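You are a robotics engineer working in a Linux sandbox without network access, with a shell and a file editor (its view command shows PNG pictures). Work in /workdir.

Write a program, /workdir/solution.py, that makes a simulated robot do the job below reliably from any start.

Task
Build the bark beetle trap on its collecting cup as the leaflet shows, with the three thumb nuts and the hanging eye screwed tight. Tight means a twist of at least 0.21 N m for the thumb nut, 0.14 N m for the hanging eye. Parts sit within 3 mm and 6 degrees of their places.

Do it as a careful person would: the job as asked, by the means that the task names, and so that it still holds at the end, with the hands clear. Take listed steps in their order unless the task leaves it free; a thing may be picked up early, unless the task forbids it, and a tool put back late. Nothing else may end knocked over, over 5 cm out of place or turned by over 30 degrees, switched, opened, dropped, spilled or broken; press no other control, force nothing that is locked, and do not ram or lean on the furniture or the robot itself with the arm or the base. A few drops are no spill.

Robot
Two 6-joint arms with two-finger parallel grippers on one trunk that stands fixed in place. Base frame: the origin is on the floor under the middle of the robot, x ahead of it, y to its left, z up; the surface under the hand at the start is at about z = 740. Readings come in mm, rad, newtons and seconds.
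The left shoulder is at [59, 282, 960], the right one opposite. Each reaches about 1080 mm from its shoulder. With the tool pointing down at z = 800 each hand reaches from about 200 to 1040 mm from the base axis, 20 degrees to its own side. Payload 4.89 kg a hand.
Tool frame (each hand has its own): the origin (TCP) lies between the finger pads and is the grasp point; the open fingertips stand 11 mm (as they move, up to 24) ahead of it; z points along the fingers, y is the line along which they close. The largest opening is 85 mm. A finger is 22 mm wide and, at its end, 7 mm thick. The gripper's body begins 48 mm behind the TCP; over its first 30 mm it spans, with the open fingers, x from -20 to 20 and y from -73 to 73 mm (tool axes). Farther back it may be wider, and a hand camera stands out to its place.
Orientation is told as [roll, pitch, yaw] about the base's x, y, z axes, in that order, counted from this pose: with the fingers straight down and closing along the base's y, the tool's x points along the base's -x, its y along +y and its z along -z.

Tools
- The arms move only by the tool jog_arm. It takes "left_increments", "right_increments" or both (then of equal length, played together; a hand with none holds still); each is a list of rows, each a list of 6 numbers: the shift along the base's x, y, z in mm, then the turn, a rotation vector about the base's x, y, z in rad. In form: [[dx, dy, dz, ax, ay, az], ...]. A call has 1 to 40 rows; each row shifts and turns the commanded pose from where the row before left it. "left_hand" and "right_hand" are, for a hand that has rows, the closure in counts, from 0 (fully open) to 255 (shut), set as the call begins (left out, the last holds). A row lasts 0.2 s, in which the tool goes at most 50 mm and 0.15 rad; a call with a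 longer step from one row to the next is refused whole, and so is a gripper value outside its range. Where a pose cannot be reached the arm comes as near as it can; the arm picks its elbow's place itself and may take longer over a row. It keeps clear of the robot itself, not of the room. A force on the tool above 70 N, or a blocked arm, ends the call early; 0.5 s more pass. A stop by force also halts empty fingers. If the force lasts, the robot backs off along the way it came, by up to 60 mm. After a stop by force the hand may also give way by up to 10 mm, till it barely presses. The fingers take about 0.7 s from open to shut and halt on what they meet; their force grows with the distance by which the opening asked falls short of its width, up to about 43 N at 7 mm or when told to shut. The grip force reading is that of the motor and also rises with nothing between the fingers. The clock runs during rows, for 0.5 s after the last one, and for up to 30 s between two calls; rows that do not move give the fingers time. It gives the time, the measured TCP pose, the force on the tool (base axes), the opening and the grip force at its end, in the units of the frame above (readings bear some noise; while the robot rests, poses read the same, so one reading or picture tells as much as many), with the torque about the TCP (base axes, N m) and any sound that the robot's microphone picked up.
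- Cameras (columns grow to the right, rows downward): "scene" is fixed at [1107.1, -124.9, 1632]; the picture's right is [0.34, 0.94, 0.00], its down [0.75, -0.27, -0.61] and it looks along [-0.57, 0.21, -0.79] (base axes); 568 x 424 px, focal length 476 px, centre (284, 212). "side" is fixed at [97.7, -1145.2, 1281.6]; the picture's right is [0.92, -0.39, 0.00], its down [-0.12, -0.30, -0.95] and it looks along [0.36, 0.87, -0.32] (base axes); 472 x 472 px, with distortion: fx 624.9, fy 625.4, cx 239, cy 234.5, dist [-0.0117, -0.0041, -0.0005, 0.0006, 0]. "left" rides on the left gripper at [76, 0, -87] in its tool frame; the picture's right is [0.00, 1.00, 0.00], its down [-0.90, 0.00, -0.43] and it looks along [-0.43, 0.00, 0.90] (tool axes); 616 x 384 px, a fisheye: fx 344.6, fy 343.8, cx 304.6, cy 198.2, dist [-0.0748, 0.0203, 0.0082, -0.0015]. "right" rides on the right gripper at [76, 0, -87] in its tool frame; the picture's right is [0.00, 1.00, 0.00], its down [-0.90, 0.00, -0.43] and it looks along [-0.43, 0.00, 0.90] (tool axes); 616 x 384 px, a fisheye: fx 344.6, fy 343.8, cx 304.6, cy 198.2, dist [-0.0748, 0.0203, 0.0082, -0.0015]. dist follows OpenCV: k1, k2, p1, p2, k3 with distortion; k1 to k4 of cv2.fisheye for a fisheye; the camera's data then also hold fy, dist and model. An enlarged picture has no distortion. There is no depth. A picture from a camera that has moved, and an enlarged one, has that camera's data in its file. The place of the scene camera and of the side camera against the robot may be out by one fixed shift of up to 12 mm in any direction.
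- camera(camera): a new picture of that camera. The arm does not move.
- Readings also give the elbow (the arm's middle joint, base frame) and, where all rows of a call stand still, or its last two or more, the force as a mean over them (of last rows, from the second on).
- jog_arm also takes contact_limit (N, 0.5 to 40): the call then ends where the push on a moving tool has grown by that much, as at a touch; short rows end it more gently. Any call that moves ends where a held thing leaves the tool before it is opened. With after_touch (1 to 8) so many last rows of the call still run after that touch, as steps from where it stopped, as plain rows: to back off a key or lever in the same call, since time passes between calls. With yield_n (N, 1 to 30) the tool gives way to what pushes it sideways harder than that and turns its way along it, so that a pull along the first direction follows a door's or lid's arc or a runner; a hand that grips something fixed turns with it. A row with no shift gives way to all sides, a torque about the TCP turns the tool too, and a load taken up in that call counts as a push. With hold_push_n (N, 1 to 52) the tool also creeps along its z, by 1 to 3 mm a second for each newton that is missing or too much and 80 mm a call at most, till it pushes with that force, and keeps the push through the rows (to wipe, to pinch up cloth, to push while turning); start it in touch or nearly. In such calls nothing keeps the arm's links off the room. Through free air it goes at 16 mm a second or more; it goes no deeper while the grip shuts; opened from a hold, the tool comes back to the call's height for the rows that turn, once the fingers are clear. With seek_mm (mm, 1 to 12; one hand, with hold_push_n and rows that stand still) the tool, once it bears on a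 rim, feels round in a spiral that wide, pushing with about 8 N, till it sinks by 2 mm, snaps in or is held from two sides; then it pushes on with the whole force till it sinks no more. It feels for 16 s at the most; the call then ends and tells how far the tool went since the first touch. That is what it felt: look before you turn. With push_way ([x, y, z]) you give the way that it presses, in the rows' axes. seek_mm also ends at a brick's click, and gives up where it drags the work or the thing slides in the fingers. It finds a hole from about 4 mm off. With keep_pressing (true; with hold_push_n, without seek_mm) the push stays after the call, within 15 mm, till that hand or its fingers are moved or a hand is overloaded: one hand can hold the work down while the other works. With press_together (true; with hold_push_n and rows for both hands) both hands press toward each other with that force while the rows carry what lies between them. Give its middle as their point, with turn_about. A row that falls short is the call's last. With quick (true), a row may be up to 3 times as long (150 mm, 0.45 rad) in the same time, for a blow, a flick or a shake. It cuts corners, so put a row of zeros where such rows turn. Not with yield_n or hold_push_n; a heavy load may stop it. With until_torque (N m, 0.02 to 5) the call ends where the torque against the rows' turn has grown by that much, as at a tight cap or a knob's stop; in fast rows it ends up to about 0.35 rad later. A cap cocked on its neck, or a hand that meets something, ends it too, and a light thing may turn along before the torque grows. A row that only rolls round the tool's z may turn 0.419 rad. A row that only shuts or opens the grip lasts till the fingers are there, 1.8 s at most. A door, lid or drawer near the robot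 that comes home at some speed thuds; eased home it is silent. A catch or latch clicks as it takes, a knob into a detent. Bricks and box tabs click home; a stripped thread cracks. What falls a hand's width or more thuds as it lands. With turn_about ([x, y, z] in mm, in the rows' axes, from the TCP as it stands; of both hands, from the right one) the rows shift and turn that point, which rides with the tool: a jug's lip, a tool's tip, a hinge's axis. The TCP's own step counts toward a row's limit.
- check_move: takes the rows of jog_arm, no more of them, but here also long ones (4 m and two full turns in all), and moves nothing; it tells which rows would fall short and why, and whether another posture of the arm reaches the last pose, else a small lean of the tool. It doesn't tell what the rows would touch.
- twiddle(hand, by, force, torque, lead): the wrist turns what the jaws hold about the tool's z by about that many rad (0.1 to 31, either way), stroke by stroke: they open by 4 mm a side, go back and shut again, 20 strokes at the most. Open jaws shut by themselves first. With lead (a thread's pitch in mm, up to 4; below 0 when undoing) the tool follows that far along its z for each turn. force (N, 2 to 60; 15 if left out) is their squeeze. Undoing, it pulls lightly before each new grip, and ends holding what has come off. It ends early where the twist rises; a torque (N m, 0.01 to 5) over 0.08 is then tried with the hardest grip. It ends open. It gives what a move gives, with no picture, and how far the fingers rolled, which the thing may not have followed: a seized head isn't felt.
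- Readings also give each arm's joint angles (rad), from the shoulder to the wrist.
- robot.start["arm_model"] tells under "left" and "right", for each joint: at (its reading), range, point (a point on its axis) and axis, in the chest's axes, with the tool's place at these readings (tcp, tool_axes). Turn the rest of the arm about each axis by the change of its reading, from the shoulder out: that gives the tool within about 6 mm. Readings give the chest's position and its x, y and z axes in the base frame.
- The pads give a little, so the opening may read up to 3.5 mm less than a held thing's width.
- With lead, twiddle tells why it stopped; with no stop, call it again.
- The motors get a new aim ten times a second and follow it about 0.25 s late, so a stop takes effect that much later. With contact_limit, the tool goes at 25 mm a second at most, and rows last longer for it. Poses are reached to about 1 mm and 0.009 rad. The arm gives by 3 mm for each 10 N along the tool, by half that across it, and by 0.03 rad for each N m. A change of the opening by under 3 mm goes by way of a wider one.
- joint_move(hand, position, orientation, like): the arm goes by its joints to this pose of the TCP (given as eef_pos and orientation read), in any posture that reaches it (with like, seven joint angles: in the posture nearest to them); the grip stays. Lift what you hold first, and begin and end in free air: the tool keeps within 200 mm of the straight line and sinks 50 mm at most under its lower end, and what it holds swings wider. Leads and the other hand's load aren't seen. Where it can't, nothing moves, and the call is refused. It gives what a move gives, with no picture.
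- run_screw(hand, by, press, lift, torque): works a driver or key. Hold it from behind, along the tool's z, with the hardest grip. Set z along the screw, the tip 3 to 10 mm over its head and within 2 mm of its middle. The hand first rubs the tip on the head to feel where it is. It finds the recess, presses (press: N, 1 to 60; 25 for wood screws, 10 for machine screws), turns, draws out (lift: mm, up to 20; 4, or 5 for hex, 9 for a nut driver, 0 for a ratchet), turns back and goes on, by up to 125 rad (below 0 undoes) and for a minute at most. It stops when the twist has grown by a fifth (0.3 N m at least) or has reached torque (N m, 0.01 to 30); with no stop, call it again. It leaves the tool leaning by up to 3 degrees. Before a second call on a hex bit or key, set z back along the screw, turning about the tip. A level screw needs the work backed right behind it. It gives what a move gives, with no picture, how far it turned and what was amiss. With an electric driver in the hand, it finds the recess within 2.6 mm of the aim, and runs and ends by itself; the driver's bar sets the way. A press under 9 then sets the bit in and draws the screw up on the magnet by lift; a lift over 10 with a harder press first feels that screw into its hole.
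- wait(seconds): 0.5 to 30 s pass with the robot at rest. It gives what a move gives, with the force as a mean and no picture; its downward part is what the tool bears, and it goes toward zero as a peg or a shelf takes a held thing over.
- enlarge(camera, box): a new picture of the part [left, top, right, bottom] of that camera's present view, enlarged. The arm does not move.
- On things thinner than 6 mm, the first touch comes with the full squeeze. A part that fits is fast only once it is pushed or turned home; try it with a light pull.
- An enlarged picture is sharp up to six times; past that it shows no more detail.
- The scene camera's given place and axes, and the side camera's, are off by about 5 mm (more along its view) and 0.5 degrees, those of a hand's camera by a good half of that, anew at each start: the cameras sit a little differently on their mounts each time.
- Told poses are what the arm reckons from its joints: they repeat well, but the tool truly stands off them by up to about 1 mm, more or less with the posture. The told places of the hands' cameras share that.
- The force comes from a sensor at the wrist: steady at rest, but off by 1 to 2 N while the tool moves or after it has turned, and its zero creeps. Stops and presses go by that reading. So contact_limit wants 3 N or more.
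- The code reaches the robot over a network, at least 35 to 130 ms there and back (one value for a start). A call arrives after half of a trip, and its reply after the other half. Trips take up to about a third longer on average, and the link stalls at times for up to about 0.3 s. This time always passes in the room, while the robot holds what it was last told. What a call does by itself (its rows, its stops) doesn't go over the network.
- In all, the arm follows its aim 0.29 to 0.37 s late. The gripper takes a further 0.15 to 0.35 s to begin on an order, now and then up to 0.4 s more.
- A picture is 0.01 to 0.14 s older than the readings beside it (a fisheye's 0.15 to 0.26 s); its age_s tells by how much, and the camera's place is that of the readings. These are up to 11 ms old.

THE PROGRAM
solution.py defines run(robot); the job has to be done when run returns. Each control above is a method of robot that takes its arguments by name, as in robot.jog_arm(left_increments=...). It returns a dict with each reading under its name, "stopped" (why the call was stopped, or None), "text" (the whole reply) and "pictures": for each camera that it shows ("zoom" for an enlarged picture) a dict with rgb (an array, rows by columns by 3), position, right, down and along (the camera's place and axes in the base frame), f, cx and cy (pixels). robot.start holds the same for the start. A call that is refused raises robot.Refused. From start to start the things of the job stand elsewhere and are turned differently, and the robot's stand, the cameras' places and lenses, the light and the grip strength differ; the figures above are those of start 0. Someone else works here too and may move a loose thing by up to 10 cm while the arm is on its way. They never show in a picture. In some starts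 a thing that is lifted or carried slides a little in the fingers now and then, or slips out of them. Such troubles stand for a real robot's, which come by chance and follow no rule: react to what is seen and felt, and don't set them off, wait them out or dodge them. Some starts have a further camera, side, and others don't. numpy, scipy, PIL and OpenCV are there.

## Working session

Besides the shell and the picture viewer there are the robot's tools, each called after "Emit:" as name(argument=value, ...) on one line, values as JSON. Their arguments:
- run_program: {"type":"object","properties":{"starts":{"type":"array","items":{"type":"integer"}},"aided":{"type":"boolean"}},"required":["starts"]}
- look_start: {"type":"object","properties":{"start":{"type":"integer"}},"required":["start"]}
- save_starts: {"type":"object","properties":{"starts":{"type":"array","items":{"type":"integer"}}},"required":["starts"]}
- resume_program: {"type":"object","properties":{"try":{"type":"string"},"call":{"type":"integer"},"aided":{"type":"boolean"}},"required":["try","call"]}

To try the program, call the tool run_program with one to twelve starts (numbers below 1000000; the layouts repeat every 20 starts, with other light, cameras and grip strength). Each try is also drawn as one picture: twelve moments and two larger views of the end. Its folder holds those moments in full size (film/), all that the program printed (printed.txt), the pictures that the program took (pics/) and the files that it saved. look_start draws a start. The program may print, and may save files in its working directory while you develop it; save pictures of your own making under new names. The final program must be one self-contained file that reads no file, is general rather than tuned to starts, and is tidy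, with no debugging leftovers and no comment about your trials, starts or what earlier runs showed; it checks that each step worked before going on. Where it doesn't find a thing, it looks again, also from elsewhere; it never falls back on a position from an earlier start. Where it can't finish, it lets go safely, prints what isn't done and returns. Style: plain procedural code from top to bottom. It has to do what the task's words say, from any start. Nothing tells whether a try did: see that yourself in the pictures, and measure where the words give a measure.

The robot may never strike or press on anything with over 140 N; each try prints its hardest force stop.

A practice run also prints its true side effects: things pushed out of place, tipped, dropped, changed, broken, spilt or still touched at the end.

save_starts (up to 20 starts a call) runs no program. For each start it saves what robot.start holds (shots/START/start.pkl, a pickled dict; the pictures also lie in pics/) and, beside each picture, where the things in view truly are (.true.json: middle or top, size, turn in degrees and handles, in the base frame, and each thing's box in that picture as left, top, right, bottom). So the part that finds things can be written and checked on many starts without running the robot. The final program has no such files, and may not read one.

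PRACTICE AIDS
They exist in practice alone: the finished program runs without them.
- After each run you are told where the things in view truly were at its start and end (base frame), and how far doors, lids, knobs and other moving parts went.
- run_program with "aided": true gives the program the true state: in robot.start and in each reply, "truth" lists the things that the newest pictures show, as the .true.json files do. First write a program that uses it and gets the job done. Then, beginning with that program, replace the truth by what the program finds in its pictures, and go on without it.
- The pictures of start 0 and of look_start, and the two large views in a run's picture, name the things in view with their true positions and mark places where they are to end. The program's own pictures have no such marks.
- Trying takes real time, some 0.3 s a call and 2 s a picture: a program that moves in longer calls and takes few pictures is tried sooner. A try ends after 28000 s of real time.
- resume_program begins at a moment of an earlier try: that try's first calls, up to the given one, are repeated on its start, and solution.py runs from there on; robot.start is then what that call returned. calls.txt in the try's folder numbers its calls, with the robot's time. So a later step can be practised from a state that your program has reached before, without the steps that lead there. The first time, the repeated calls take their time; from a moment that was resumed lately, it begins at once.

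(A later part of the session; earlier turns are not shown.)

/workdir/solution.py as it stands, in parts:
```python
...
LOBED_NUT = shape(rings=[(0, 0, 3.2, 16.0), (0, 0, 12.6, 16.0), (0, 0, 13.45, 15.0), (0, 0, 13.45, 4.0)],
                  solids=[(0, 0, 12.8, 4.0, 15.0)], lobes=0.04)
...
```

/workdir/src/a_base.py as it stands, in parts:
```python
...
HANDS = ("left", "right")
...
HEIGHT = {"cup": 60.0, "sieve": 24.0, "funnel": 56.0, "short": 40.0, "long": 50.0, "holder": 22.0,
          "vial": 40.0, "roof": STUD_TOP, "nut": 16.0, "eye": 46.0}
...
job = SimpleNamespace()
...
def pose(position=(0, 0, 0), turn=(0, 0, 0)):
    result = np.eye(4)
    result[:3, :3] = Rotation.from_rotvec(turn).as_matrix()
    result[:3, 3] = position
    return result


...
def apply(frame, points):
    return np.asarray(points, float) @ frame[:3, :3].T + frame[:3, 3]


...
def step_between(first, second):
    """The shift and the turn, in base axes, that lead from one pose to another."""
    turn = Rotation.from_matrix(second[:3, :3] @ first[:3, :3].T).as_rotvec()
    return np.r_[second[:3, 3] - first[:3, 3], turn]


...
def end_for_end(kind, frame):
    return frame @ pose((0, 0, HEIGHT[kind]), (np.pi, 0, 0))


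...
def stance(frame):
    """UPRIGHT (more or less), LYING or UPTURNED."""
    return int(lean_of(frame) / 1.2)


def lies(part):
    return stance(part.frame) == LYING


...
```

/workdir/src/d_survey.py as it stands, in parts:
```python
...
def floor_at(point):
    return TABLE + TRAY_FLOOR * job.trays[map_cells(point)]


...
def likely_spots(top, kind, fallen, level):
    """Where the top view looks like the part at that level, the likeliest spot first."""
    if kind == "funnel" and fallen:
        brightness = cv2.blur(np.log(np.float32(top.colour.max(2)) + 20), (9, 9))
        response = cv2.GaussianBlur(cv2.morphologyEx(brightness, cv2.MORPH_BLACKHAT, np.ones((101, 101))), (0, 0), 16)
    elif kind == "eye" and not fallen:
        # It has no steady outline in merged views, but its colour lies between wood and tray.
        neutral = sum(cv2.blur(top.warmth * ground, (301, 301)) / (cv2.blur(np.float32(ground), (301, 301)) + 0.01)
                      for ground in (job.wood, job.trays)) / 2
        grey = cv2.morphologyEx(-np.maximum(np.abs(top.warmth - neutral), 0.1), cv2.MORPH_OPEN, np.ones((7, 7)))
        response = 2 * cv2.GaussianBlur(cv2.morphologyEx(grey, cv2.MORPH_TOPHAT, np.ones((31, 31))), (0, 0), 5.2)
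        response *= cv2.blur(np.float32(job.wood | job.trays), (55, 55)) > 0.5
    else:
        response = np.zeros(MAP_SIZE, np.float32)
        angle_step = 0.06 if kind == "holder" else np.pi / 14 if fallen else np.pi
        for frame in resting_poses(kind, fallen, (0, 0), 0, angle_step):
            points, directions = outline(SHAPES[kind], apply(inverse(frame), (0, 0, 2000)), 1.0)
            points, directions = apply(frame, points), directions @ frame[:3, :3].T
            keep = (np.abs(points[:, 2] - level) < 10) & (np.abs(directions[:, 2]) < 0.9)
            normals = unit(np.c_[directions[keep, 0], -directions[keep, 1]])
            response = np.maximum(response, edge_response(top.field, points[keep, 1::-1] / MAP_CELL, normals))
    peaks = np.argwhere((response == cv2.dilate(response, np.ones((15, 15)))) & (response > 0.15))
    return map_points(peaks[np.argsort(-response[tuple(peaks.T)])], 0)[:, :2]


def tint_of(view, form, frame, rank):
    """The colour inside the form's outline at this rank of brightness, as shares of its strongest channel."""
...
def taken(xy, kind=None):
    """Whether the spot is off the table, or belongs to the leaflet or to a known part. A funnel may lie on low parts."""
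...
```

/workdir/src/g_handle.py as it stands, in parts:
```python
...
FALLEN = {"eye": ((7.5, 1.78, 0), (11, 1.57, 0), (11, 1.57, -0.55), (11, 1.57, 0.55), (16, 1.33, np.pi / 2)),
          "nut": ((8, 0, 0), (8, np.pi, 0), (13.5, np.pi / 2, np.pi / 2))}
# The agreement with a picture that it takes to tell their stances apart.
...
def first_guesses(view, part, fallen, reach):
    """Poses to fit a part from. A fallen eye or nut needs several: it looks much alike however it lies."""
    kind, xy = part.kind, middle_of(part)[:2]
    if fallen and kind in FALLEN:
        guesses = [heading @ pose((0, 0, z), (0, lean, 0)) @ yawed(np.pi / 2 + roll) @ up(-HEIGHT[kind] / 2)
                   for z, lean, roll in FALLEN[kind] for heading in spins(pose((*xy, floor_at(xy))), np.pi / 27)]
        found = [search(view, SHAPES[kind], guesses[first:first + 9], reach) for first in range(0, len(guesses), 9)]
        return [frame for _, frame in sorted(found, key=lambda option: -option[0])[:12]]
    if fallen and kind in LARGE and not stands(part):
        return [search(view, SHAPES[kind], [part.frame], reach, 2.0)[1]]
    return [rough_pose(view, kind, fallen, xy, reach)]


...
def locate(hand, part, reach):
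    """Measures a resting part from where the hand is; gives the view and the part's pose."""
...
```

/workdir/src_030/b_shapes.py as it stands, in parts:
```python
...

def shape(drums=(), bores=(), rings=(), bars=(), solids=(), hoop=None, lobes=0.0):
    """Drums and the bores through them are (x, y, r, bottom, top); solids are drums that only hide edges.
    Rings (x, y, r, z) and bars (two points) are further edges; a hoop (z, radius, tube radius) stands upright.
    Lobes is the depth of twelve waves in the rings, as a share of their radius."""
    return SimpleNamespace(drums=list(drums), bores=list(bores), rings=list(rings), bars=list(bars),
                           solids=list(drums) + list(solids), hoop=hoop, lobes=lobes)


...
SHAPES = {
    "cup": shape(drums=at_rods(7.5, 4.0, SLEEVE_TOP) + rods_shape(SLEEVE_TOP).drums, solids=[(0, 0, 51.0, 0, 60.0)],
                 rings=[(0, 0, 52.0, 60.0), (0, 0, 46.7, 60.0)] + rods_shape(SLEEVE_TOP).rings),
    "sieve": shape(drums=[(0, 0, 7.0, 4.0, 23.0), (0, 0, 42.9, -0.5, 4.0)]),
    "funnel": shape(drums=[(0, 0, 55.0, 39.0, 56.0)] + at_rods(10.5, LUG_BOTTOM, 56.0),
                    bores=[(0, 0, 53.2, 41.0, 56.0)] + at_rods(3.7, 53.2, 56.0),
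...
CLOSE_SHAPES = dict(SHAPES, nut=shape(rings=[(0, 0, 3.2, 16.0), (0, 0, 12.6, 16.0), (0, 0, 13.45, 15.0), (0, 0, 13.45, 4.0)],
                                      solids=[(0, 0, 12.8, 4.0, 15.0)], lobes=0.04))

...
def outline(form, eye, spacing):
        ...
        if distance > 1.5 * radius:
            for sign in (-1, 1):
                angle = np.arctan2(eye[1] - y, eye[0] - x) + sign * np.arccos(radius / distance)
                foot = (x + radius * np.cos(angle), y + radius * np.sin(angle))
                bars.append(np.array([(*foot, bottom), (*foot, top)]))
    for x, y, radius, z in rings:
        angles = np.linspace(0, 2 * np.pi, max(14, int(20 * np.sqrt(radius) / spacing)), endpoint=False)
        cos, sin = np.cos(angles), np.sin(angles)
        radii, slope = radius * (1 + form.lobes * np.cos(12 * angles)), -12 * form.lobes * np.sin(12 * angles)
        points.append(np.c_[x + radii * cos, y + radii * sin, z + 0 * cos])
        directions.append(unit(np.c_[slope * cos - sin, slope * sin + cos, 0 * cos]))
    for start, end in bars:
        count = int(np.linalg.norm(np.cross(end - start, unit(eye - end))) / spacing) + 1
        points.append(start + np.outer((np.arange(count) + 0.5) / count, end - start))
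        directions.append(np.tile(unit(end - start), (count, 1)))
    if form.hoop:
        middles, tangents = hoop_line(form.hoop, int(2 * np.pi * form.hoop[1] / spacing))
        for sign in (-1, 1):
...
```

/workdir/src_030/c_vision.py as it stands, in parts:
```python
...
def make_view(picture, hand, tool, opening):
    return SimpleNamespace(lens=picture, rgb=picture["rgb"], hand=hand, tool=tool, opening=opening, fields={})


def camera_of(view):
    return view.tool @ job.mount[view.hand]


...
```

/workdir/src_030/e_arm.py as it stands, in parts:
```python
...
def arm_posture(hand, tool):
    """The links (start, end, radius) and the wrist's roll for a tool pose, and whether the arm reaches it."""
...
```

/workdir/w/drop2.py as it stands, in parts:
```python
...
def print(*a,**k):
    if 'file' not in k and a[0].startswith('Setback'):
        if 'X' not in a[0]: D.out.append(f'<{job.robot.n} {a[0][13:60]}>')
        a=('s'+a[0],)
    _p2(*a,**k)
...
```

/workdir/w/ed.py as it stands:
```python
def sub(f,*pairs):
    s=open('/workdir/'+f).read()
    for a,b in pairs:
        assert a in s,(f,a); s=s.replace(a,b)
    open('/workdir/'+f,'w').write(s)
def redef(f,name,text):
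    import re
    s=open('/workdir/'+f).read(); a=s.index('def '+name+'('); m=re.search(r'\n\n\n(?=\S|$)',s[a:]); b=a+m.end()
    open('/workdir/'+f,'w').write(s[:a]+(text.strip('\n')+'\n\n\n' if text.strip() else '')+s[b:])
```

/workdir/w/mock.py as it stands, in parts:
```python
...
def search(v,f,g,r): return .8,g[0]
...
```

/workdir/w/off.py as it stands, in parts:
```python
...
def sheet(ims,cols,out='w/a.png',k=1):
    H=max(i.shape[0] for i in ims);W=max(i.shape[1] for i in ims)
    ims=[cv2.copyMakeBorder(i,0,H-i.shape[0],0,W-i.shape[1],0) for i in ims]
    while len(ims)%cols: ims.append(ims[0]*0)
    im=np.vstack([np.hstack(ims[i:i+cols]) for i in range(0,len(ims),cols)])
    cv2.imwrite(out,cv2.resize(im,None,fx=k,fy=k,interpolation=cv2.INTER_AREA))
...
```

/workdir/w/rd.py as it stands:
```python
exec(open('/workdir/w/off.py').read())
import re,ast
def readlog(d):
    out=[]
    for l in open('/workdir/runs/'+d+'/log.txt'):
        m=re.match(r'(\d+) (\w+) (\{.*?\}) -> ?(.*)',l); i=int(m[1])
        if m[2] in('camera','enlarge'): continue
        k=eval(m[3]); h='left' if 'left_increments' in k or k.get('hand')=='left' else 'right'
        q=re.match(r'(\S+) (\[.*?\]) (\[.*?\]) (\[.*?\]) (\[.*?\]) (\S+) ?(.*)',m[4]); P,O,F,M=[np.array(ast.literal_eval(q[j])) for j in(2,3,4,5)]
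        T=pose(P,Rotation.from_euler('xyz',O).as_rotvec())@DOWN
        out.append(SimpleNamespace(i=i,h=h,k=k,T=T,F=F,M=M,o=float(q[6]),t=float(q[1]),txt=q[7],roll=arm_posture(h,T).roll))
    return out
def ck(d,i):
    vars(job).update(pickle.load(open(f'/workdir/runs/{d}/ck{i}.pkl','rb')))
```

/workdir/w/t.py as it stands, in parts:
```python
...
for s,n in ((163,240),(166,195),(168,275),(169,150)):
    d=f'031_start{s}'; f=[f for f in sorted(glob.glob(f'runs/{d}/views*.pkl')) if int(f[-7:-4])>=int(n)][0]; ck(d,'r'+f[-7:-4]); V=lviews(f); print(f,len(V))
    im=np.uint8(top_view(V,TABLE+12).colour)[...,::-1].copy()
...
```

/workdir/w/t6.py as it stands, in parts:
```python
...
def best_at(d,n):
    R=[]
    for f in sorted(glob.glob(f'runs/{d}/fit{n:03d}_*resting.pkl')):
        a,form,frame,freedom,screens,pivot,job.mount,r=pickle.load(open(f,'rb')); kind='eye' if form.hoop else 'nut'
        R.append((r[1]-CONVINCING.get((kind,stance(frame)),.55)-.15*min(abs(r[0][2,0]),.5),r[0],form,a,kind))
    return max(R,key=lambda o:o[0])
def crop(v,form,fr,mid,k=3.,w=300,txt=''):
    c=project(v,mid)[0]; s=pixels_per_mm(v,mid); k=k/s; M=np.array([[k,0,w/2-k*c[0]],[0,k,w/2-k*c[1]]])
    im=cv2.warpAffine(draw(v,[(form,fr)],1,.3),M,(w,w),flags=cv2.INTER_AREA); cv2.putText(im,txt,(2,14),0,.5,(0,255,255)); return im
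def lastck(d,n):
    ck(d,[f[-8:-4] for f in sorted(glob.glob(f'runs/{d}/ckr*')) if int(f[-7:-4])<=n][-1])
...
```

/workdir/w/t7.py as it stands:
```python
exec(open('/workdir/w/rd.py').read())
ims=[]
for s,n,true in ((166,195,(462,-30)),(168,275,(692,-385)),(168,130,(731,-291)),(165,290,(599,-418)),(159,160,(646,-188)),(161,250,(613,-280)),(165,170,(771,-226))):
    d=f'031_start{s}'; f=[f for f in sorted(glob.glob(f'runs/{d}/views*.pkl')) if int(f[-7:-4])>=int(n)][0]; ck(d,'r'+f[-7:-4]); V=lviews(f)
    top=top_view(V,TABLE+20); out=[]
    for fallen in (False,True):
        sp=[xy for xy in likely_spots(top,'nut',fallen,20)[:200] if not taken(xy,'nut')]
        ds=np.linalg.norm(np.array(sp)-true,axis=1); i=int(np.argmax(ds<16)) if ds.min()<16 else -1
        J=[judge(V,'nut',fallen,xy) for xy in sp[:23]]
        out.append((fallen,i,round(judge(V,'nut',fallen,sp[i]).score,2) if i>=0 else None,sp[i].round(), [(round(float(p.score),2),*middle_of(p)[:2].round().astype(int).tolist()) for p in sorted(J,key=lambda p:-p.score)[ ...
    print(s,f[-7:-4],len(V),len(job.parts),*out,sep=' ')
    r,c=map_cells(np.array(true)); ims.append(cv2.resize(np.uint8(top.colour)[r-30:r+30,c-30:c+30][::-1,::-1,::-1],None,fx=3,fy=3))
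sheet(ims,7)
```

View /workdir/w/a.png

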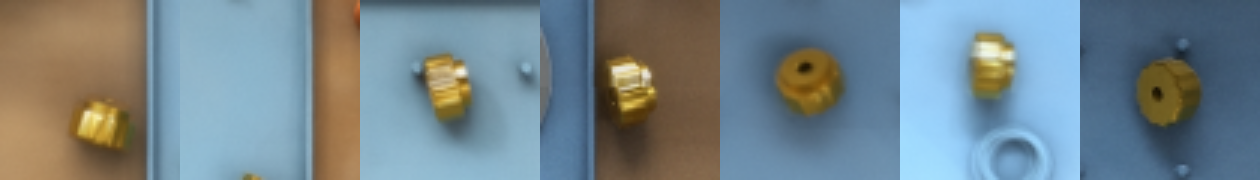

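```bash
cd /workdir && cat > w/e1.py <<'EOF'
exec(open('/workdir/w/ed.py').read())
sub('src/d_survey.py',('''    elif kind == "eye" and not fallen:
''','''    elif kind == "nut" and fallen:
        brass = cv2.GaussianBlur(top.warmth * (top.colour[..., 1] > 0.6 * top.colour[..., 0]), (0, 0), 5)
        response = np.float32(brass - np.median(top.warmth[job.wood]))
    elif kind == "eye" and not fallen:
'''))
sub('w/t7.py',('(462,-30)','(449,-35)'),('(692,-385)','(648,-380)'))
EOF
python3 w/e1.py; python3 w/t7.py | sed 's/np.float64//g; s/array//g'
```

```text
166 201 28 21 (False, -1, None, ([655., 695.]), [(0.22, 633, 702), (0.21, 652, 643), (0.21, 678, 645), (0.18, 707, 645)]) (True, -1, None, ([811., 644.]), [(0.17, 820, 647), (0.1, 829, 673)])
168 286 28 20 (False, 1, (0.37), ([ 645., -382.]), [(0.37, 648, -386), (0.16, 700, -32), (0.16, 751, 596), (0.15, 857, 592)]) (True, 0, (0.39), ([ 644., -384.]), [(0.39, 644, -383), (0.1, 658, 484), (0.04, 672, 585)])
168 137 28 20 (False, 1, (0.32), ([ 732., -289.]), [(0.32, 726, -294), (0.13, 708, 27), (0.12, 982, 113), (0.12, 783, 590)]) (True, -1, None, ([660., 501.]), [(0.03, 669, 498), (0.02, 675, 584)])
165 303 28 20 (False, 3, (0.31), ([ 598., -416.]), [(0.31, 598, -417), (0.25, 769, -222), (0.22, 806, 596), (0.18, 879, 601)]) (True, 0, (0.22), ([ 591., -420.]), [(0.22, 598, -419), (0.1, 770, -228)])
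159 169 28 20 (False, 0, (0.38), ([ 649., -189.]), [(0.38, 649, -188), (0.19, 906, 586), (0.08, 822, 680), (0.05, 712, 635)]) (True, 0, (0.13), ([ 649., -188.]), [(0.13, 649, -183), (0.1, 791, 702)])
161 259 28 20 (False, 1, (0.27), ([ 624., -281.]), [(0.27, 620, -284), (0.19, 409, 2), (0.16, 872, 612), (0.15, 703, 599)]) (True, -1, None, ([445., -31.]), [(0.2, 656, -32), (0.12, 575, 81), (0.11, 621, 652), (0.11, 620, 673)])
165 175 4 20 (False, 0, (0.48), ([ 770., -228.]), [(0.48, 770, -226), (0.37, 599, -419), (0.28, 604, -23), (0.28, 604, -24)]) (True, 0, (0.2), ([ 770., -226.]), [(0.31, 706, -447), (0.28, 687, 67), (0.27, 599, -419), (0.22, 831, -149)])
```

```bash
cd /workdir && cat > w/e1.py <<'EOF'
exec(open('/workdir/w/ed.py').read())
sub('src/d_survey.py',('''        brass = cv2.GaussianBlur(top.warmth * (top.colour[..., 1] > 0.6 * top.colour[..., 0]), (0, 0), 5)
        response = np.float32(brass - np.median(top.warmth[job.wood]))
''','''        # On edge it has little outline, but it is yellower than the wood.
        red, green, blue = np.log(np.float32(top.colour) + 10).transpose(2, 0, 1)
        yellow = green - blue - np.abs(red - green)
        response = 3 * cv2.GaussianBlur(np.maximum(yellow - np.median(yellow[job.wood]), 0), (0, 0), 6)
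'''))
sub('w/t7.py',("    print(s,f","    print(taken(np.array(true),'nut'),s,f"),("in (False,True)","in (True,)"))
EOF
python3 w/e1.py; python3 w/t7.py | sed 's/np.float64//g; s/array//g'; grep found runs/031_start166/trace.txt | cut -c1-600 | sed -n 2,12p
```

```text
found holder(463,-142)0.75 funnel(479,453)0.74 sieve(441,-287)0.74 funnel(444,265)0.73 roof(648,442)0.73 funnel(711,231)0.59 long(601,-337)0.93 short(618,-74)0.90 short(710,-123)0.90 long(702,-356)0.89 short(708,-66)0.88 nut(611,-164)0.86 short(694,-12)0.85 short(583,-269)0.85 long(383,-118)0.84 short(656,-181)0.81 vial(420,77)0.81 nut(557,-369)0.80 nut(471,-392)0.72 eye(711,-168)0.56 call 64
found nut(370,36)0.74 call 87
found call 165
found holder(463,-143)0.75 sieve(442,-287)0.75 funnel(479,453)0.75 roof(649,442)0.71 funnel(442,264)0.71 funnel(713,232)0.51 short(583,-269)0.90 short(708,-66)0.87 short(618,-74)0.87 long(601,-337)0.86 short(693,-12)0.86 short(710,-123)0.85 long(382,-118)0.85 short(655,-182)0.84 long(702,-356)0.83 nut(557,-369)0.53 nut(471,-392)0.48 nut~1.57(449,-49)0.42 eye(710,-168)0.55 call 201
found call 201
found call 215
found holder(463,-143)0.75 sieve(442,-286)0.75 funnel(478,452)0.74 roof(649,442)0.74 funnel(443,264)0.70 funnel(714,232)0.57 short(710,-123)0.86 short(656,-182)0.86 short(695,-12)0.85 long(382,-119)0.85 short(618,-75)0.84 long(600,-337)0.84 long(701,-356)0.84 short(583,-269)0.84 short(708,-65)0.82 nut(556,-369)0.54 nut(471,-392)0.49 eye(710,-168)0.60 call 251
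found nut~1.57(400,361)0.32 call 251
found call 265
found sieve(442,-287)0.79 funnel(479,452)0.75 holder(463,-143)0.74 roof(650,442)0.73 funnel(443,263)0.72 funnel(713,233)0.56 long(383,-118)0.90 long(601,-336)0.88 short(618,-75)0.86 short(656,-182)0.83 long(701,-356)0.82 short(694,-11)0.81 short(710,-123)0.81 short(708,-66)0.79 short(583,-268)0.79 nut(557,-369)0.56 nut(471,-392)0.48 eye(711,-168)0.61 call 301
found call 301Traceback (most recent call last):
  File "/workdir/w/t7.py", line 8, in <module>
    ds=np.linalg.norm(np.array(sp)-true,axis=1); i=int(np.argmax(ds<16)) if ds.min()<16 else -1
                      ~~~~~~~~~~~~^~~~~
ValueError: operands could not be broadcast together with shapes (0,) (2,) 
```

```bash
cd /workdir && cat > w/e1.py <<'EOF'
exec(open('/workdir/w/ed.py').read())
sub('w/t7.py',("    top=top_view","    job.parts=[p for p in job.parts if not lies(p)]; top=top_view"),('(449,-35)','(449,-49)'))
EOF
python3 w/e1.py; python3 w/t7.py | sed 's/np.float64//g; s/array//g';  python3 w/t6.py 7 166:95-135 166:204 166:380-440 160:115-160 163:89-125 164:215-240 168:207-215 | awk '{printf "%s; ", $0}' | sed 's/  */ /g; s/lean/l/g; s/head [-0-9.]* roll [-0-9.]* inland [0-9]*//g; s/ nut//g'; python3 -c "
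import cv2; a=cv2.imread('w/a.png'); cv2.imwrite('w/a.png',cv2.resize(a,None,fx=.8,fy=.8,interpolation=3))"
```

```text
False 166 201 28 20 (True, 0, (0.32), ([446., -38.]), [(0.32, 448, -47)])
False 168 286 28 19 (True, 0, (0.39), ([ 644., -384.]), [(0.39, 644, -383), (0.17, 702, -16), (0.1, 657, 483), (0.03, 669, -48)])
False 168 137 28 20 (True, 0, (0.43), ([ 728., -292.]), [(0.43, 733, -291), (0.2, 781, -142), (0.11, 702, -11), (0.09, 803, -21)])
False 165 303 28 18 (True, 1, (0.22), ([ 594., -419.]), [(0.22, 598, -416), (0.1, 770, -228), (0.09, 646, 637), (0.05, 640, 566)])
False 159 169 28 20 (True, 0, (0.12), ([ 649., -189.]), [(0.15, 405, 620), (0.12, 402, 639), (0.12, 647, -184), (0.1, 402, 687)])
False 161 259 28 20 (True, 0, (0.21), ([ 618., -281.]), [(0.21, 613, -282), (0.2, 428, -310), (0.18, 405, -54), (0.13, 407, 616)])
False 165 175 4 18 (True, 0, (0.2), ([ 770., -226.]), [(0.28, 687, 67), (0.27, 599, -419), (0.26, 572, -3), (0.22, 704, -98)])
166 96 0.15 [368.1 37.3 7.1] l 3.12 ; 166 101 0.10 [370.4 36.8 7.1] l 2.99 ; 166 120 0.10 [413.6 -22. 14.1] l 1.56 ; 166 125 0.11 [413.7 -22.5 11.7] l 1.54 ; 166 204 -0.15 [451.9 -51.4 13.1] l 1.40 ; 166 402 -0.05 [447. -35.9 13.2] l 1.57 ; 166 407 0.10 [446.3 -38.6 13.7] l 1.54 ; 166 422 0.01 [586.6 260.9 19.9] l 1.60 ; 166 426 0.10 [592. 259.9 11.9] l 1.54 ; 160 115 0.16 [ 551.6 -145.2 6.6] l 3.11 ; 160 120 0.14 [ 551.7 -144.2 6.7] l 3.12 ; 160 125 0.15 [ 552.1 -144.8 6.9] l 3.11 ; 160 141 -0.01 [397.9 38.4 13.9] l 1.54 ; 160 146 0.08 [398.2 36.6 11.3] l 1.55 ; 163 89 0.16 [689.6 40. 5.8] l 3.12 ; 163 93 0.15 [689.5 39.9 6.5] l 3.11 ; 163 97 0.09 [689.3 41.1 8.6] l 3.12 ; 163 112 0.05 [ 605. -158.7 12.8] l 1.53 ; 163 116 -0.06 [ 604.6 -158.7 15.2] l 1.54 ; 164 225 0.01 [630.7 133.3 15.4] l 1.56 ; 164 230 0.05 [632.6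 135. 14. ] l 1.54 ; 168 210 -0.06 [ 729.9 -290.9 17.7] l 1.61 ; 168 214 -0.02 [ 732. -292.1 11.6] l 1.54 ; 
```

View /workdir/w/a.png

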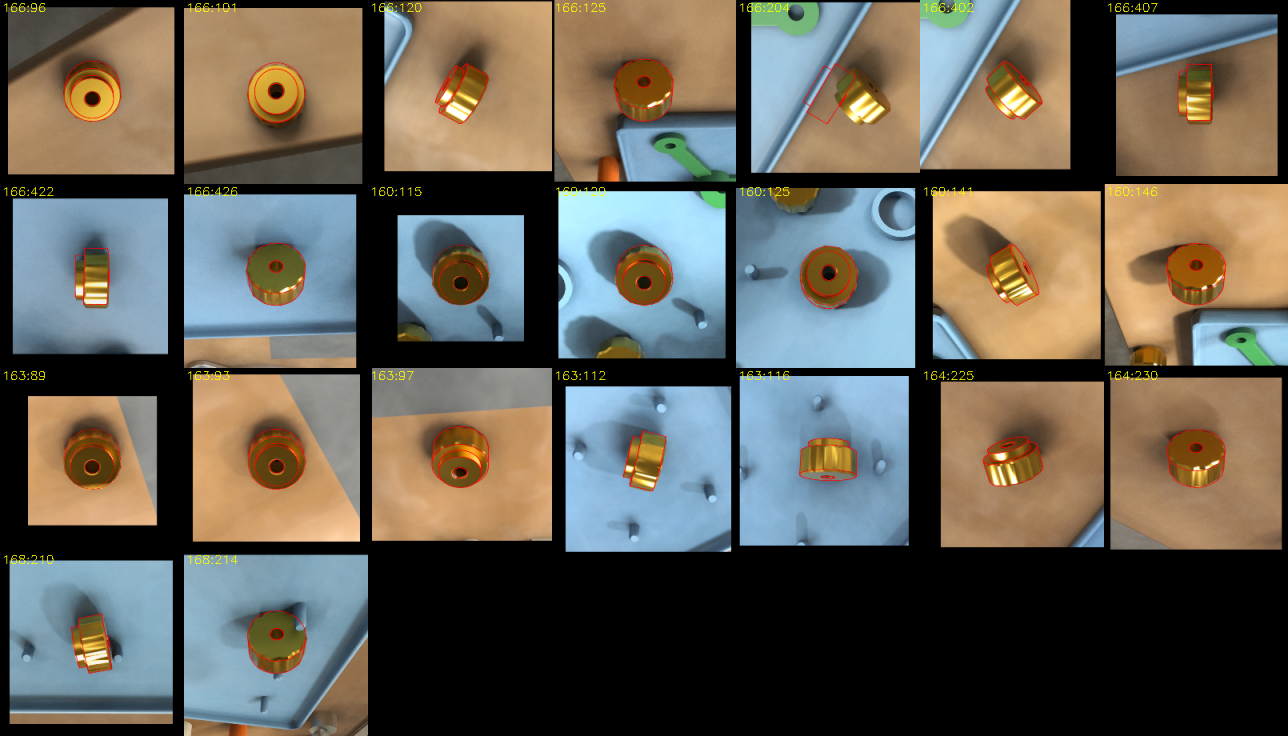

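```bash
cd /workdir && cat > w/e1.py <<'EOF'
exec(open('/workdir/w/ed.py').read())
sub('src/b_shapes.py',('hoop=None, lobes=0.0):','hoop=None, lobed=()):'),
('''    Lobes is the depth of twelve waves in the rings, as a share of their radius."""''','''    Edges whose radius is among the lobed ones run in twelve waves."""'''),
('hoop=hoop, lobes=lobes)','hoop=hoop, lobed=lobed)'),('lobes=0.04)','lobed=(12.6, 13.45))'),
('''        radii, slope = radius * (1 + form.lobes * np.cos(12 * angles)), -12 * form.lobes * np.sin(12 * angles)
''','''        depth = 0.04 * (radius in form.lobed)
        radii, slope = radius * (1 + depth * np.cos(12 * angles)), -12 * depth * np.sin(12 * angles)
'''))
sub('src/g_handle.py',('''"nut": ((8, 0, 0), (8, np.pi, 0), (13.5, np.pi / 2, np.pi / 2))}''','''"nut": ((8, 0, 0), (13, 0.65, 0), (13.5, np.pi / 2, np.pi / 2), (13, 2.5, 0), (8, np.pi, 0))}'''),
('''        return [frame for _, frame in sorted(found, key=lambda option: -option[0])[:12]]
''','''        return [part.frame] + [frame for _, frame in sorted(found, key=lambda option: -option[0])[:12]]
'''))
sub('w/t6.py',("        R.append","        form.lobed=getattr(form,'lobed',(12.6,13.45)*bool(getattr(form,'lobes',0))); R.append"))
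EOF
python3 w/e1.py; cat > w/t8.py <<'EOF'
__name__='x'; exec(open('/workdir/w/t6.py').read())
C={(166,(370,37),2):(96,101),(166,(413.6,-22),1):(120,125),(166,(446.5,-37),1):(204,402,407),(166,(592,260),1):(422,426),(160,(551.7,-145),2):(115,125),(160,(398,37.5),1):(141,146),
(163,(605,-158.7),1):(112,116),(164,(632,134),1):(225,230),(168,(731,-291),1):(140,144,210,214),(159,(648,-188),2):(93,231),(161,(691.5,-14.3),2):(89,93,164),(161,(545,295.5),1):(183,187,195),
(161,(619,-281),1):(211,),(165,(770,-227),0):(163,),(165,(599,-418.5),1):(306,310),(158,(631.4,-73),2):(227,236),(169,(0,0),9):(162,166,179,192),(165,(0,0),9):(193,),(168,(0,0),9):(91,)}
FULL=shape(drums=[(0,0,13.45,5.0,15.0),(0,0,10.0,0,4.0)],rings=[(0,0,3.2,16.0),(0,0,12.6,16.0),(0,0,13.0,4.0),(0,0,3.4,0)],solids=[(0,0,12.0,4.0,16.0)],lobed=(12.6,13.45)); FULL.solids[0]=(0,0,12.8,4,15)
PLAIN=shape(drums=[(0,0,13.7,5.0,15.0),(0,0,10.0,0,4.0)],rings=[(0,0,3.2,16.0),(0,0,12.6,16.0),(0,0,13.0,4.0),(0,0,3.4,0)],solids=[(0,0,12.5,4.0,16.0)])
M=sys.argv[1]
if M!='A':
    F={'F':FULL,'P':PLAIN}[M]; close_shape=lambda k,f: LOBED_NUT if stance(f)==0 else F
    if M=='F': FALLEN['nut']=((8, 0, 0), (13, 0.65, 0), (13.5, np.pi / 2, np.pi / 2+.26), (13, 2.5, 0), (8, np.pi, 0))
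_fit=fit_resting; L=[]
def fit_resting(*a,**k):
    r=_fit(*a,**k); L.append(r); return r
out=[]
for (s,xy,st),ns in C.items():
  for n in ns:
    d=f'031_start{s}'; lastck(d,n); m,fr,form,A,kind=best_at(d,n); v=make_view(*A); look=lambda *a:v; job.not_there=[]
    c=np.array(xy)+2 if st<9 else fr[:2,3]
    p=SimpleNamespace(kind='nut',frame=end_for_end('nut',pose((*c,floor_at(c)))),score=.5); L.clear()
    try: locate('right',p,14)
    except Setback: pass
    fr,m=max(L,key=lambda o:o[1]-.15*min(abs(o[0][2,0]),.5)); mid=apply(fr,(0,0,8)); t=tint_of(v,SHAPES['nut'],fr,.2)
    out.append(f"{n}:{'' if stance(fr)==st else 'X'}{stance(fr)} {m:+.2f} "+(f"{np.linalg.norm(mid[:2]-xy):.0f}" if st<9 else '')+(f" t{t[1]:.2f},{t[2]:.2f}" if M=='A' else ''))
print(M,'; '.join(out).replace('0.','.'))
EOF
(python3 w/t8.py A > w/p1.txt 2>&1; python3 w/t8.py P >> w/p1.txt 2>&1) & python3 w/t8.py F; wait; cat w/p1.txt
```

```text
F 96:2 +.26 2; 101:2 +.24 1; 120:1 +.14 0; 125:1 +.26 0; 204:1 +.10 1; 402:1 +.07 1; 407:1 +.03 1; 422:1 +.07 2; 426:1 +.24 0; 115:2 +.28 0; 125:2 +.28 0; 141:1 +.07 0; 146:1 +.25 0; 112:1 +.04 0; 116:1 +.07 1; 225:1 +.11 1; 230:1 +.22 0; 140:1 +.14 1; 144:1 +.06 2; 210:1 +.08 1; 214:1 +.19 1; 93:2 +.20 2; 231:2 +.14 1; 89:2 +.10 1; 93:2 -.07 6; 164:2 -.07 7; 183:1 +.14 1; 187:1 +.07 1; 195:X0 -.02 14; 211:1 -.15 4; 163:0 +.12 0; 306:1 +.20 0; 310:1 +.03 2; 227:2 +.25 0; 236:2 +.23 1; 162:X1 +.08 ; 166:X1 +.04 ; 179:X1 +.06 ; 192:X1 -.06 ; 193:X1 -.15 ; 91:X1 -.15 
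A 96:2 +.15 1 t.67,.13; 101:2 +.16 1 t.73,.19; 120:1 +.17 0 t.69,.18; 125:1 +.20 0 t.58,.06; 204:1 -.09 2 t.83,.25; 402:1 +.03 1 t.81,.24; 407:1 +.18 2 t.92,.30; 422:1 +.20 2 t.98,.39; 426:1 +.15 0 t1.00,.40; 115:2 +.17 0 t.71,.12; 125:2 +.16 0 t.73,.18; 141:1 +.08 1 t.68,.16; 146:1 +.15 1 t.63,.10; 112:1 +.14 1 t.79,.24; 116:1 -.12 0 t.80,.25; 225:1 +.14 1 t.66,.18; 230:1 +.08 1 t.59,.09; 140:1 +.18 1 t.78,.23; 144:1 +.15 0 t.80,.24; 210:1 +.15 0 t.79,.24; 214:1 +.06 1 t.95,.35; 93:2 +.22 1 t.77,.26; 231:2 +.10 1 t.72,.21; 89:2 -.01 1 t.62,.08; 93:2 -.04 8 t.58,.09; 164:2 -.04 7 t.57,.10; 183:1 +.20 0 t.71,.18; 187:1 +.06 1 t.72,.18; 195:1 +.04 12 t1.00,.82; 211:1 -.11 6 t.90,1.00; 163:0 +.12 0 t.94,.37; 306:1 +.13 1 t.70,.30; 310:1 +.14 1 t.71,.15; 227:2 +.11 0 t.67,.13; 236:2 +.14 1 t.69,.10; 162:X1 +.18  t.97,.90; 166:X1 -.04  t.98,.91; 179:X1 +.11  t.57,.29; 192:X1 +.11  t.94,.85; 193:X1 -.12  t.99,.96; 91:X2 -.29  t.77,.53
P 96:2 +.25 2; 101:2 +.16 1; 120:1 +.18 0; 125:1 +.15 1; 204:1 +.19 1; 402:1 +.20 1; 407:1 +.05 1; 422:1 +.01 4; 426:1 +.09 1; 115:2 +.26 0; 125:2 +.20 0; 141:1 +.19 1; 146:1 +.13 0; 112:1 +.07 0; 116:1 +.14 1; 225:1 +.16 1; 230:1 +.16 0; 140:1 +.16 2; 144:1 +.08 1; 210:1 +.12 1; 214:1 +.07 1; 93:2 +.22 2; 231:2 +.12 1; 89:2 +.09 1; 93:2 -.04 7; 164:2 -.02 7; 183:1 +.22 1; 187:1 +.12 1; 195:1 -.05 18; 211:1 -.25 7; 163:0 +.12 0; 306:1 +.21 0; 310:1 +.05 2; 227:2 +.22 0; 236:2 +.16 1; 162:X1 +.07 ; 166:X1 +.04 ; 179:X1 +.04 ; 192:X1 -.03 ; 193:X1 -.17 ; 91:X1 -.20 
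```

```bash
cd /workdir && cat > w/t.py <<'EOF'
__name__='x'; exec(open('/workdir/w/t6.py').read())
d='031_start161'
for n in (89,93,152,164,168,183,187,195,211,464,469,490,495):
    m,fr,form,A,kind=best_at(d,n); v=make_view(*A); L=v.lens
    told=np.eye(4); told[:3]=np.column_stack([L[k] for k in ("right","down","along","position")])
    print(n,v.hand,v.tool[:3,3],'roll %.2f'%arm_posture(v.hand,v.tool).roll,'told-mine',step_between(camera_of(v),told)*(1,1,1,1e3,1e3,1e3),apply(fr,(0,0,HEIGHT[kind]/2)))
import os
for d in sorted(glob.glob('runs/03[01]_*')):
    lastck(d[5:],200); print(d[-3:],*[(step_between(MOUNT,job.mount[h])*(1,1,1,1e3,1e3,1e3))[:5].round(1) for h in HANDS])
EOF
python3 w/t.py; head -30 runs/031_start161/trace.txt | cut -c1-200
```

```text
89 left [698.3 -10.  848.7] roll -0.56 told-mine [ 1.41  2.28 -8.63  2.36  7.05 -0.44] [691.75 -13.86 747.29]
93 left [690.2 -11.8 869.1] roll 0.10 told-mine [ 3.4  -0.44 -7.94  6.96  4.99 -0.95] [688.51  -9.78 743.36]
152 left [696.6   4.2 848.2] roll -0.93 told-mine [-4.62 -2.26 -7.48 -4.05  5.46 -4.24] [691.51 -14.56 747.6 ]
164 left [690.4 -12.1 868.4] roll 0.10 told-mine [ 3.14 -0.3  -7.76  6.    4.14  0.6 ] [690.11  -7.26 746.08]
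168 left [697.5   7.7 847.7] roll -0.83 told-mine [-4.63 -2.54 -7.42 -3.63  5.58 -4.07] [692.55 -13.67 747.41]
183 left [549.9 290.1 870.4] roll 0.02 told-mine [ 3.07  1.63 -7.96  3.91  6.43  0.25] [545.15 295.39 757.83]
187 left [534.2 305.2 850. ] roll 0.98 told-mine [ 5.   -3.46 -5.11  7.52  1.78  1.17] [537.2  304.11 758.68]
195 left [534.8 304.9 850. ] roll 1.00 told-mine [ 5.18 -3.54 -5.18  7.15  1.66  0.94] [544.13 297.65 759.68]
211 right [ 620.3 -279.9  871.3] roll 0.01 told-mine [ 0.59 -2.12  2.43 -0.27  2.24 -0.42] [ 613.36 -280.7   760.6 ]
464 right [737.7  43.6 852. ] roll -2.17 told-mine [ 0.13  2.91  2.52 -2.3  -1.01 -0.62] [756.01  33.18 745.57]
469 left [758.5  33.  870.6] roll 0.18 told-mine [ 3.16 -0.23 -7.98  5.04  3.6  -0.62] [756.72  33.01 745.92]
490 left [ 651.8 -159.8  871.3] roll -0.09 told-mine [ 3.06 -0.51 -7.79  6.97  4.42  0.31] [ 646.45 -159.76  750.79]
495 right [ 628.8 -162.8  850.1] roll 0.21 told-mine [-0.94 -2.05  2.49  1.07  3.25  0.75] [ 647.49 -160.14  751.16]
141 [ 2.2 -1.5 -0.2 -6.2 -0.5] [ 0.8  1.1  1.3  0.3 -2.5]
142 [ 1.6 -0.1  2.2 -7.4 -1.3] [ 6.   1.4 -4.2 -2.4 -2.2]
145 [1.5 3.2 2.6 0.1 5.3] [-0.7  1.6  4.4  1.7 -2.2]
146 [ 4.8 -1.  -2.3  0.5 -0.7] [-0.6 -0.9  2.7  2.4 -0.9]
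147 [ 2.8 -1.6 -0.9  0.1  0.7] [-0.1  1.3 -0.1  0.5  0.4]
148 [-2.6  1.4  4.4 -6.2  1. ] [ 1.8  1.1 -2.5 -3.4 -4.6]
149 [-1.8 -0.2  8.7  5.2 -4.9] [ 1.9 -1.1  0.2  3.3 -1.5]
151 [-0.8  0.5  2.7  2.1 -2.7] [ 3.1 -0.2  1.8  2.  -1.2]
153 [ 0.8 -3.3  9.2  3.6 -2.6] [-2.8 -1.8  5.7  2.9  0.8]
154 [-1.6  3.4  5.7 -0.2  0. ] [-2.4 -0.2  3.1  0.4 -3.6]
156 [-2.  -3.7 -1.2  0.7 -1.2] [ 1.1  0.4 -1.4  2.9 -2.9]
157 [ 0.3 -2.5 -0.6  0.5 -1.6] [ 0.1  0.7  1.8 -2.1  0.2]
158 [-0.6  0.4 -2.1  0.6 -4. ] [-0.8 -0.4  1.6  3.5 -0.3]
159 [-1.1  0.1 -1.4 -2.2 -4.4] [-1.8  1.6  6.5  1.7 -4.8]
160 [ 0.7  0.4  5.9 -0.9  2.5] [ 0.4  0.6  2.8 -2.4 -4.6]
161 [ 3.5 -1.4 -7.   4.2 -5.8] [ 0.8  2.4  2.5  0.8 -1.6]
162 [-0.1 -2.5 -1.2  0.7 -4.2] [ 1.5  1.4 -0.4  3.1 -3.3]
163 [-2.3 -0.8  2.8  0.3 -1.9] [-1.6 -0.2 -3.8  0.8 -3.3]
164 [-0.7  2.1  4.  -3.2  4.6] [-0.4 -2.6 -3.4 -2.9  0.7]
165 [ 0.6 -0.7  2.9 -1.8  0.7] [-1.5  2.1  2.4  3.6  1.3]
166 [ 2.9  1.8  2.5 -3.8 -5.1] [-2.2  0.8 -0.3  0.9  1.7]
167 [ 3.2 -1.8  2.   2.1  4.5] [-1.6  3.8  0.2  3.4 -5. ]
168 [ 2.8 -0.6 -3.8 -1.  -0.3] [ 1.5  1.2 -3.3  4.3  3.8]
169 [-1.2  2.  -0.7 -4.7  1. ] [-1.   0.3  3.2  1.9 -1.2]
checkpoint r037 call 37 t 30.3 cpu 2 call 37
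found cup(541,-1)0.48 call 37
  fit041_001_fit_resting 0.70 [ 0.26 -0.84 -8.27 -4.06  4.33 14.83]
  fit045_002_fit_resting 0.67 [  4.61   0.98  -8.1    7.38   6.42 -53.29]
  fit049_003_fit_resting 0.70 [  1.1   -0.99  -8.35   1.51  -5.25 -18.71]
  fit054_004_fit_resting 0.67 [ 0.84  0.34  2.05 -1.83 -2.11 17.61]
  fit058_005_fit_resting 0.60 [-0.52 -1.25  2.19 -1.18  3.19 17.18]
  fit062_006_fit_resting 0.64 [-0.9   0.81  2.01  3.05  0.55 17.11]
checkpoint r063 call 63 t 110.5 cpu 22 call 63
found holder(514,-193)0.76 funnel(480,396)0.75 funnel(686,206)0.73 sieve(494,-357)0.72 roof(686,374)0.72 funnel(460,203)0.69 short(704,-358)0.94 short(752,-261)0.91 short(695,-253)0.86 short(578,-449)
drift {'left': array([ 0.  , -0.  ,  0.03,  0.02]), 'right': array([ 0.  , -0.  , -0.01,  0.01])} call 63
checkpoint nut call 63 t 110.5 cpu 61 call 63
  fit067_007_fit_resting 0.98 [  1.04  -0.12  -1.11  -1.75  -5.28 -11.18]
  fit073_008_<genexpr> 0.89 [  -0.16   -0.02    0.22   -0.9     7.35 -118.25]
  fit073_009_<genexpr> 0.89 [  -0.19   -0.02    0.27   -1.16    6.8  -118.77]
drop nut drop@75(z175,t0.8,s0) call 75
sSetback: X call 77
  fit079_010_<genexpr> 0.63 [ 0.27  0.08  0.21  0.77 -0.09 -2.64]
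  fit079_011_<genexpr> 0.63 [ 0.27  0.08  0.21  0.77 -0.1  -2.66]
  fit079_012_measure_trap 0.61 [-0.    0.    0.04  0.    0.   -0.1 ]
  fit080_013_seated_part 0.38 [ -0.79   3.86   3.12 -11.57  -6.39  68.6 ]
checkpoint r086 call 86 t 185.3 cpu 63 call 86
found nut(692,-13)0.60 call 86
  fit089_014_fit_resting 0.52 [   0.29    0.48   -2.03    2.34   -0.28 -101.11]
  fit089_015_fit_resting 0.51 [  0.51   0.5   -3.16  -8.5   48.21 -78.68]
  fit089_016_fit_resting 0.53 [  0.36   0.46  -2.85 -10.27  59.23  78.99]
  fit089_017_fit_resting 0.53 [  0.59   0.36  -3.27 -35.25  43.99 -33.54]
  fit089_018_fit_resting 0.49 [  0.09  -0.11  -0.31 -63.47  24.57  89.78]
  fit089_019_fit_resting 0.49 [  0.44   0.46  -3.19 -14.14  67.65 -90.21]
  fit089_020_fit_resting 0.55 [ 0.45  0.46 -3.21 -9.94 70.51 77.01]
```

```bash
cd /workdir && cat > w/t.py <<'EOF'
__name__='x'; exec(open('/workdir/w/t6.py').read())
d='031_start161'; ims=[]; lastck(d,200)
for n,ref in ((93,152),(195,183),(187,183)):
    fr0=best_at(d,ref)[1]; m,fr,form,A,kind=best_at(d,n); v=make_view(*A)
    print(n,search(v,SHAPES['nut'],[fr0],14)[0],search(v,SHAPES['nut'],[fr0],3)[0],search(v,SHAPES['nut'],[fr0],14)[1][:3,3]-fr0[:3,3],fit_resting(v,'nut',fr0,True)[1])
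    ims.append(crop(v,SHAPES['nut'],fr0,apply(fr0,(0,0,8)),5.5,400,str(n)))
sheet(ims,3)
EOF
python3 w/t.py
```

```text
93 0.3697008192539215 0.34096986055374146 [-1.85  7.71  0.  ] -0.0883798882681564
195 0.588172197341919 0.5877898335456848 [-5.38  6.25  0.  ] 0.15174603174603174
187 0.5590570569038391 0.5399722456932068 [-5.45  6.22  0.  ] 0.11409448818897638
```

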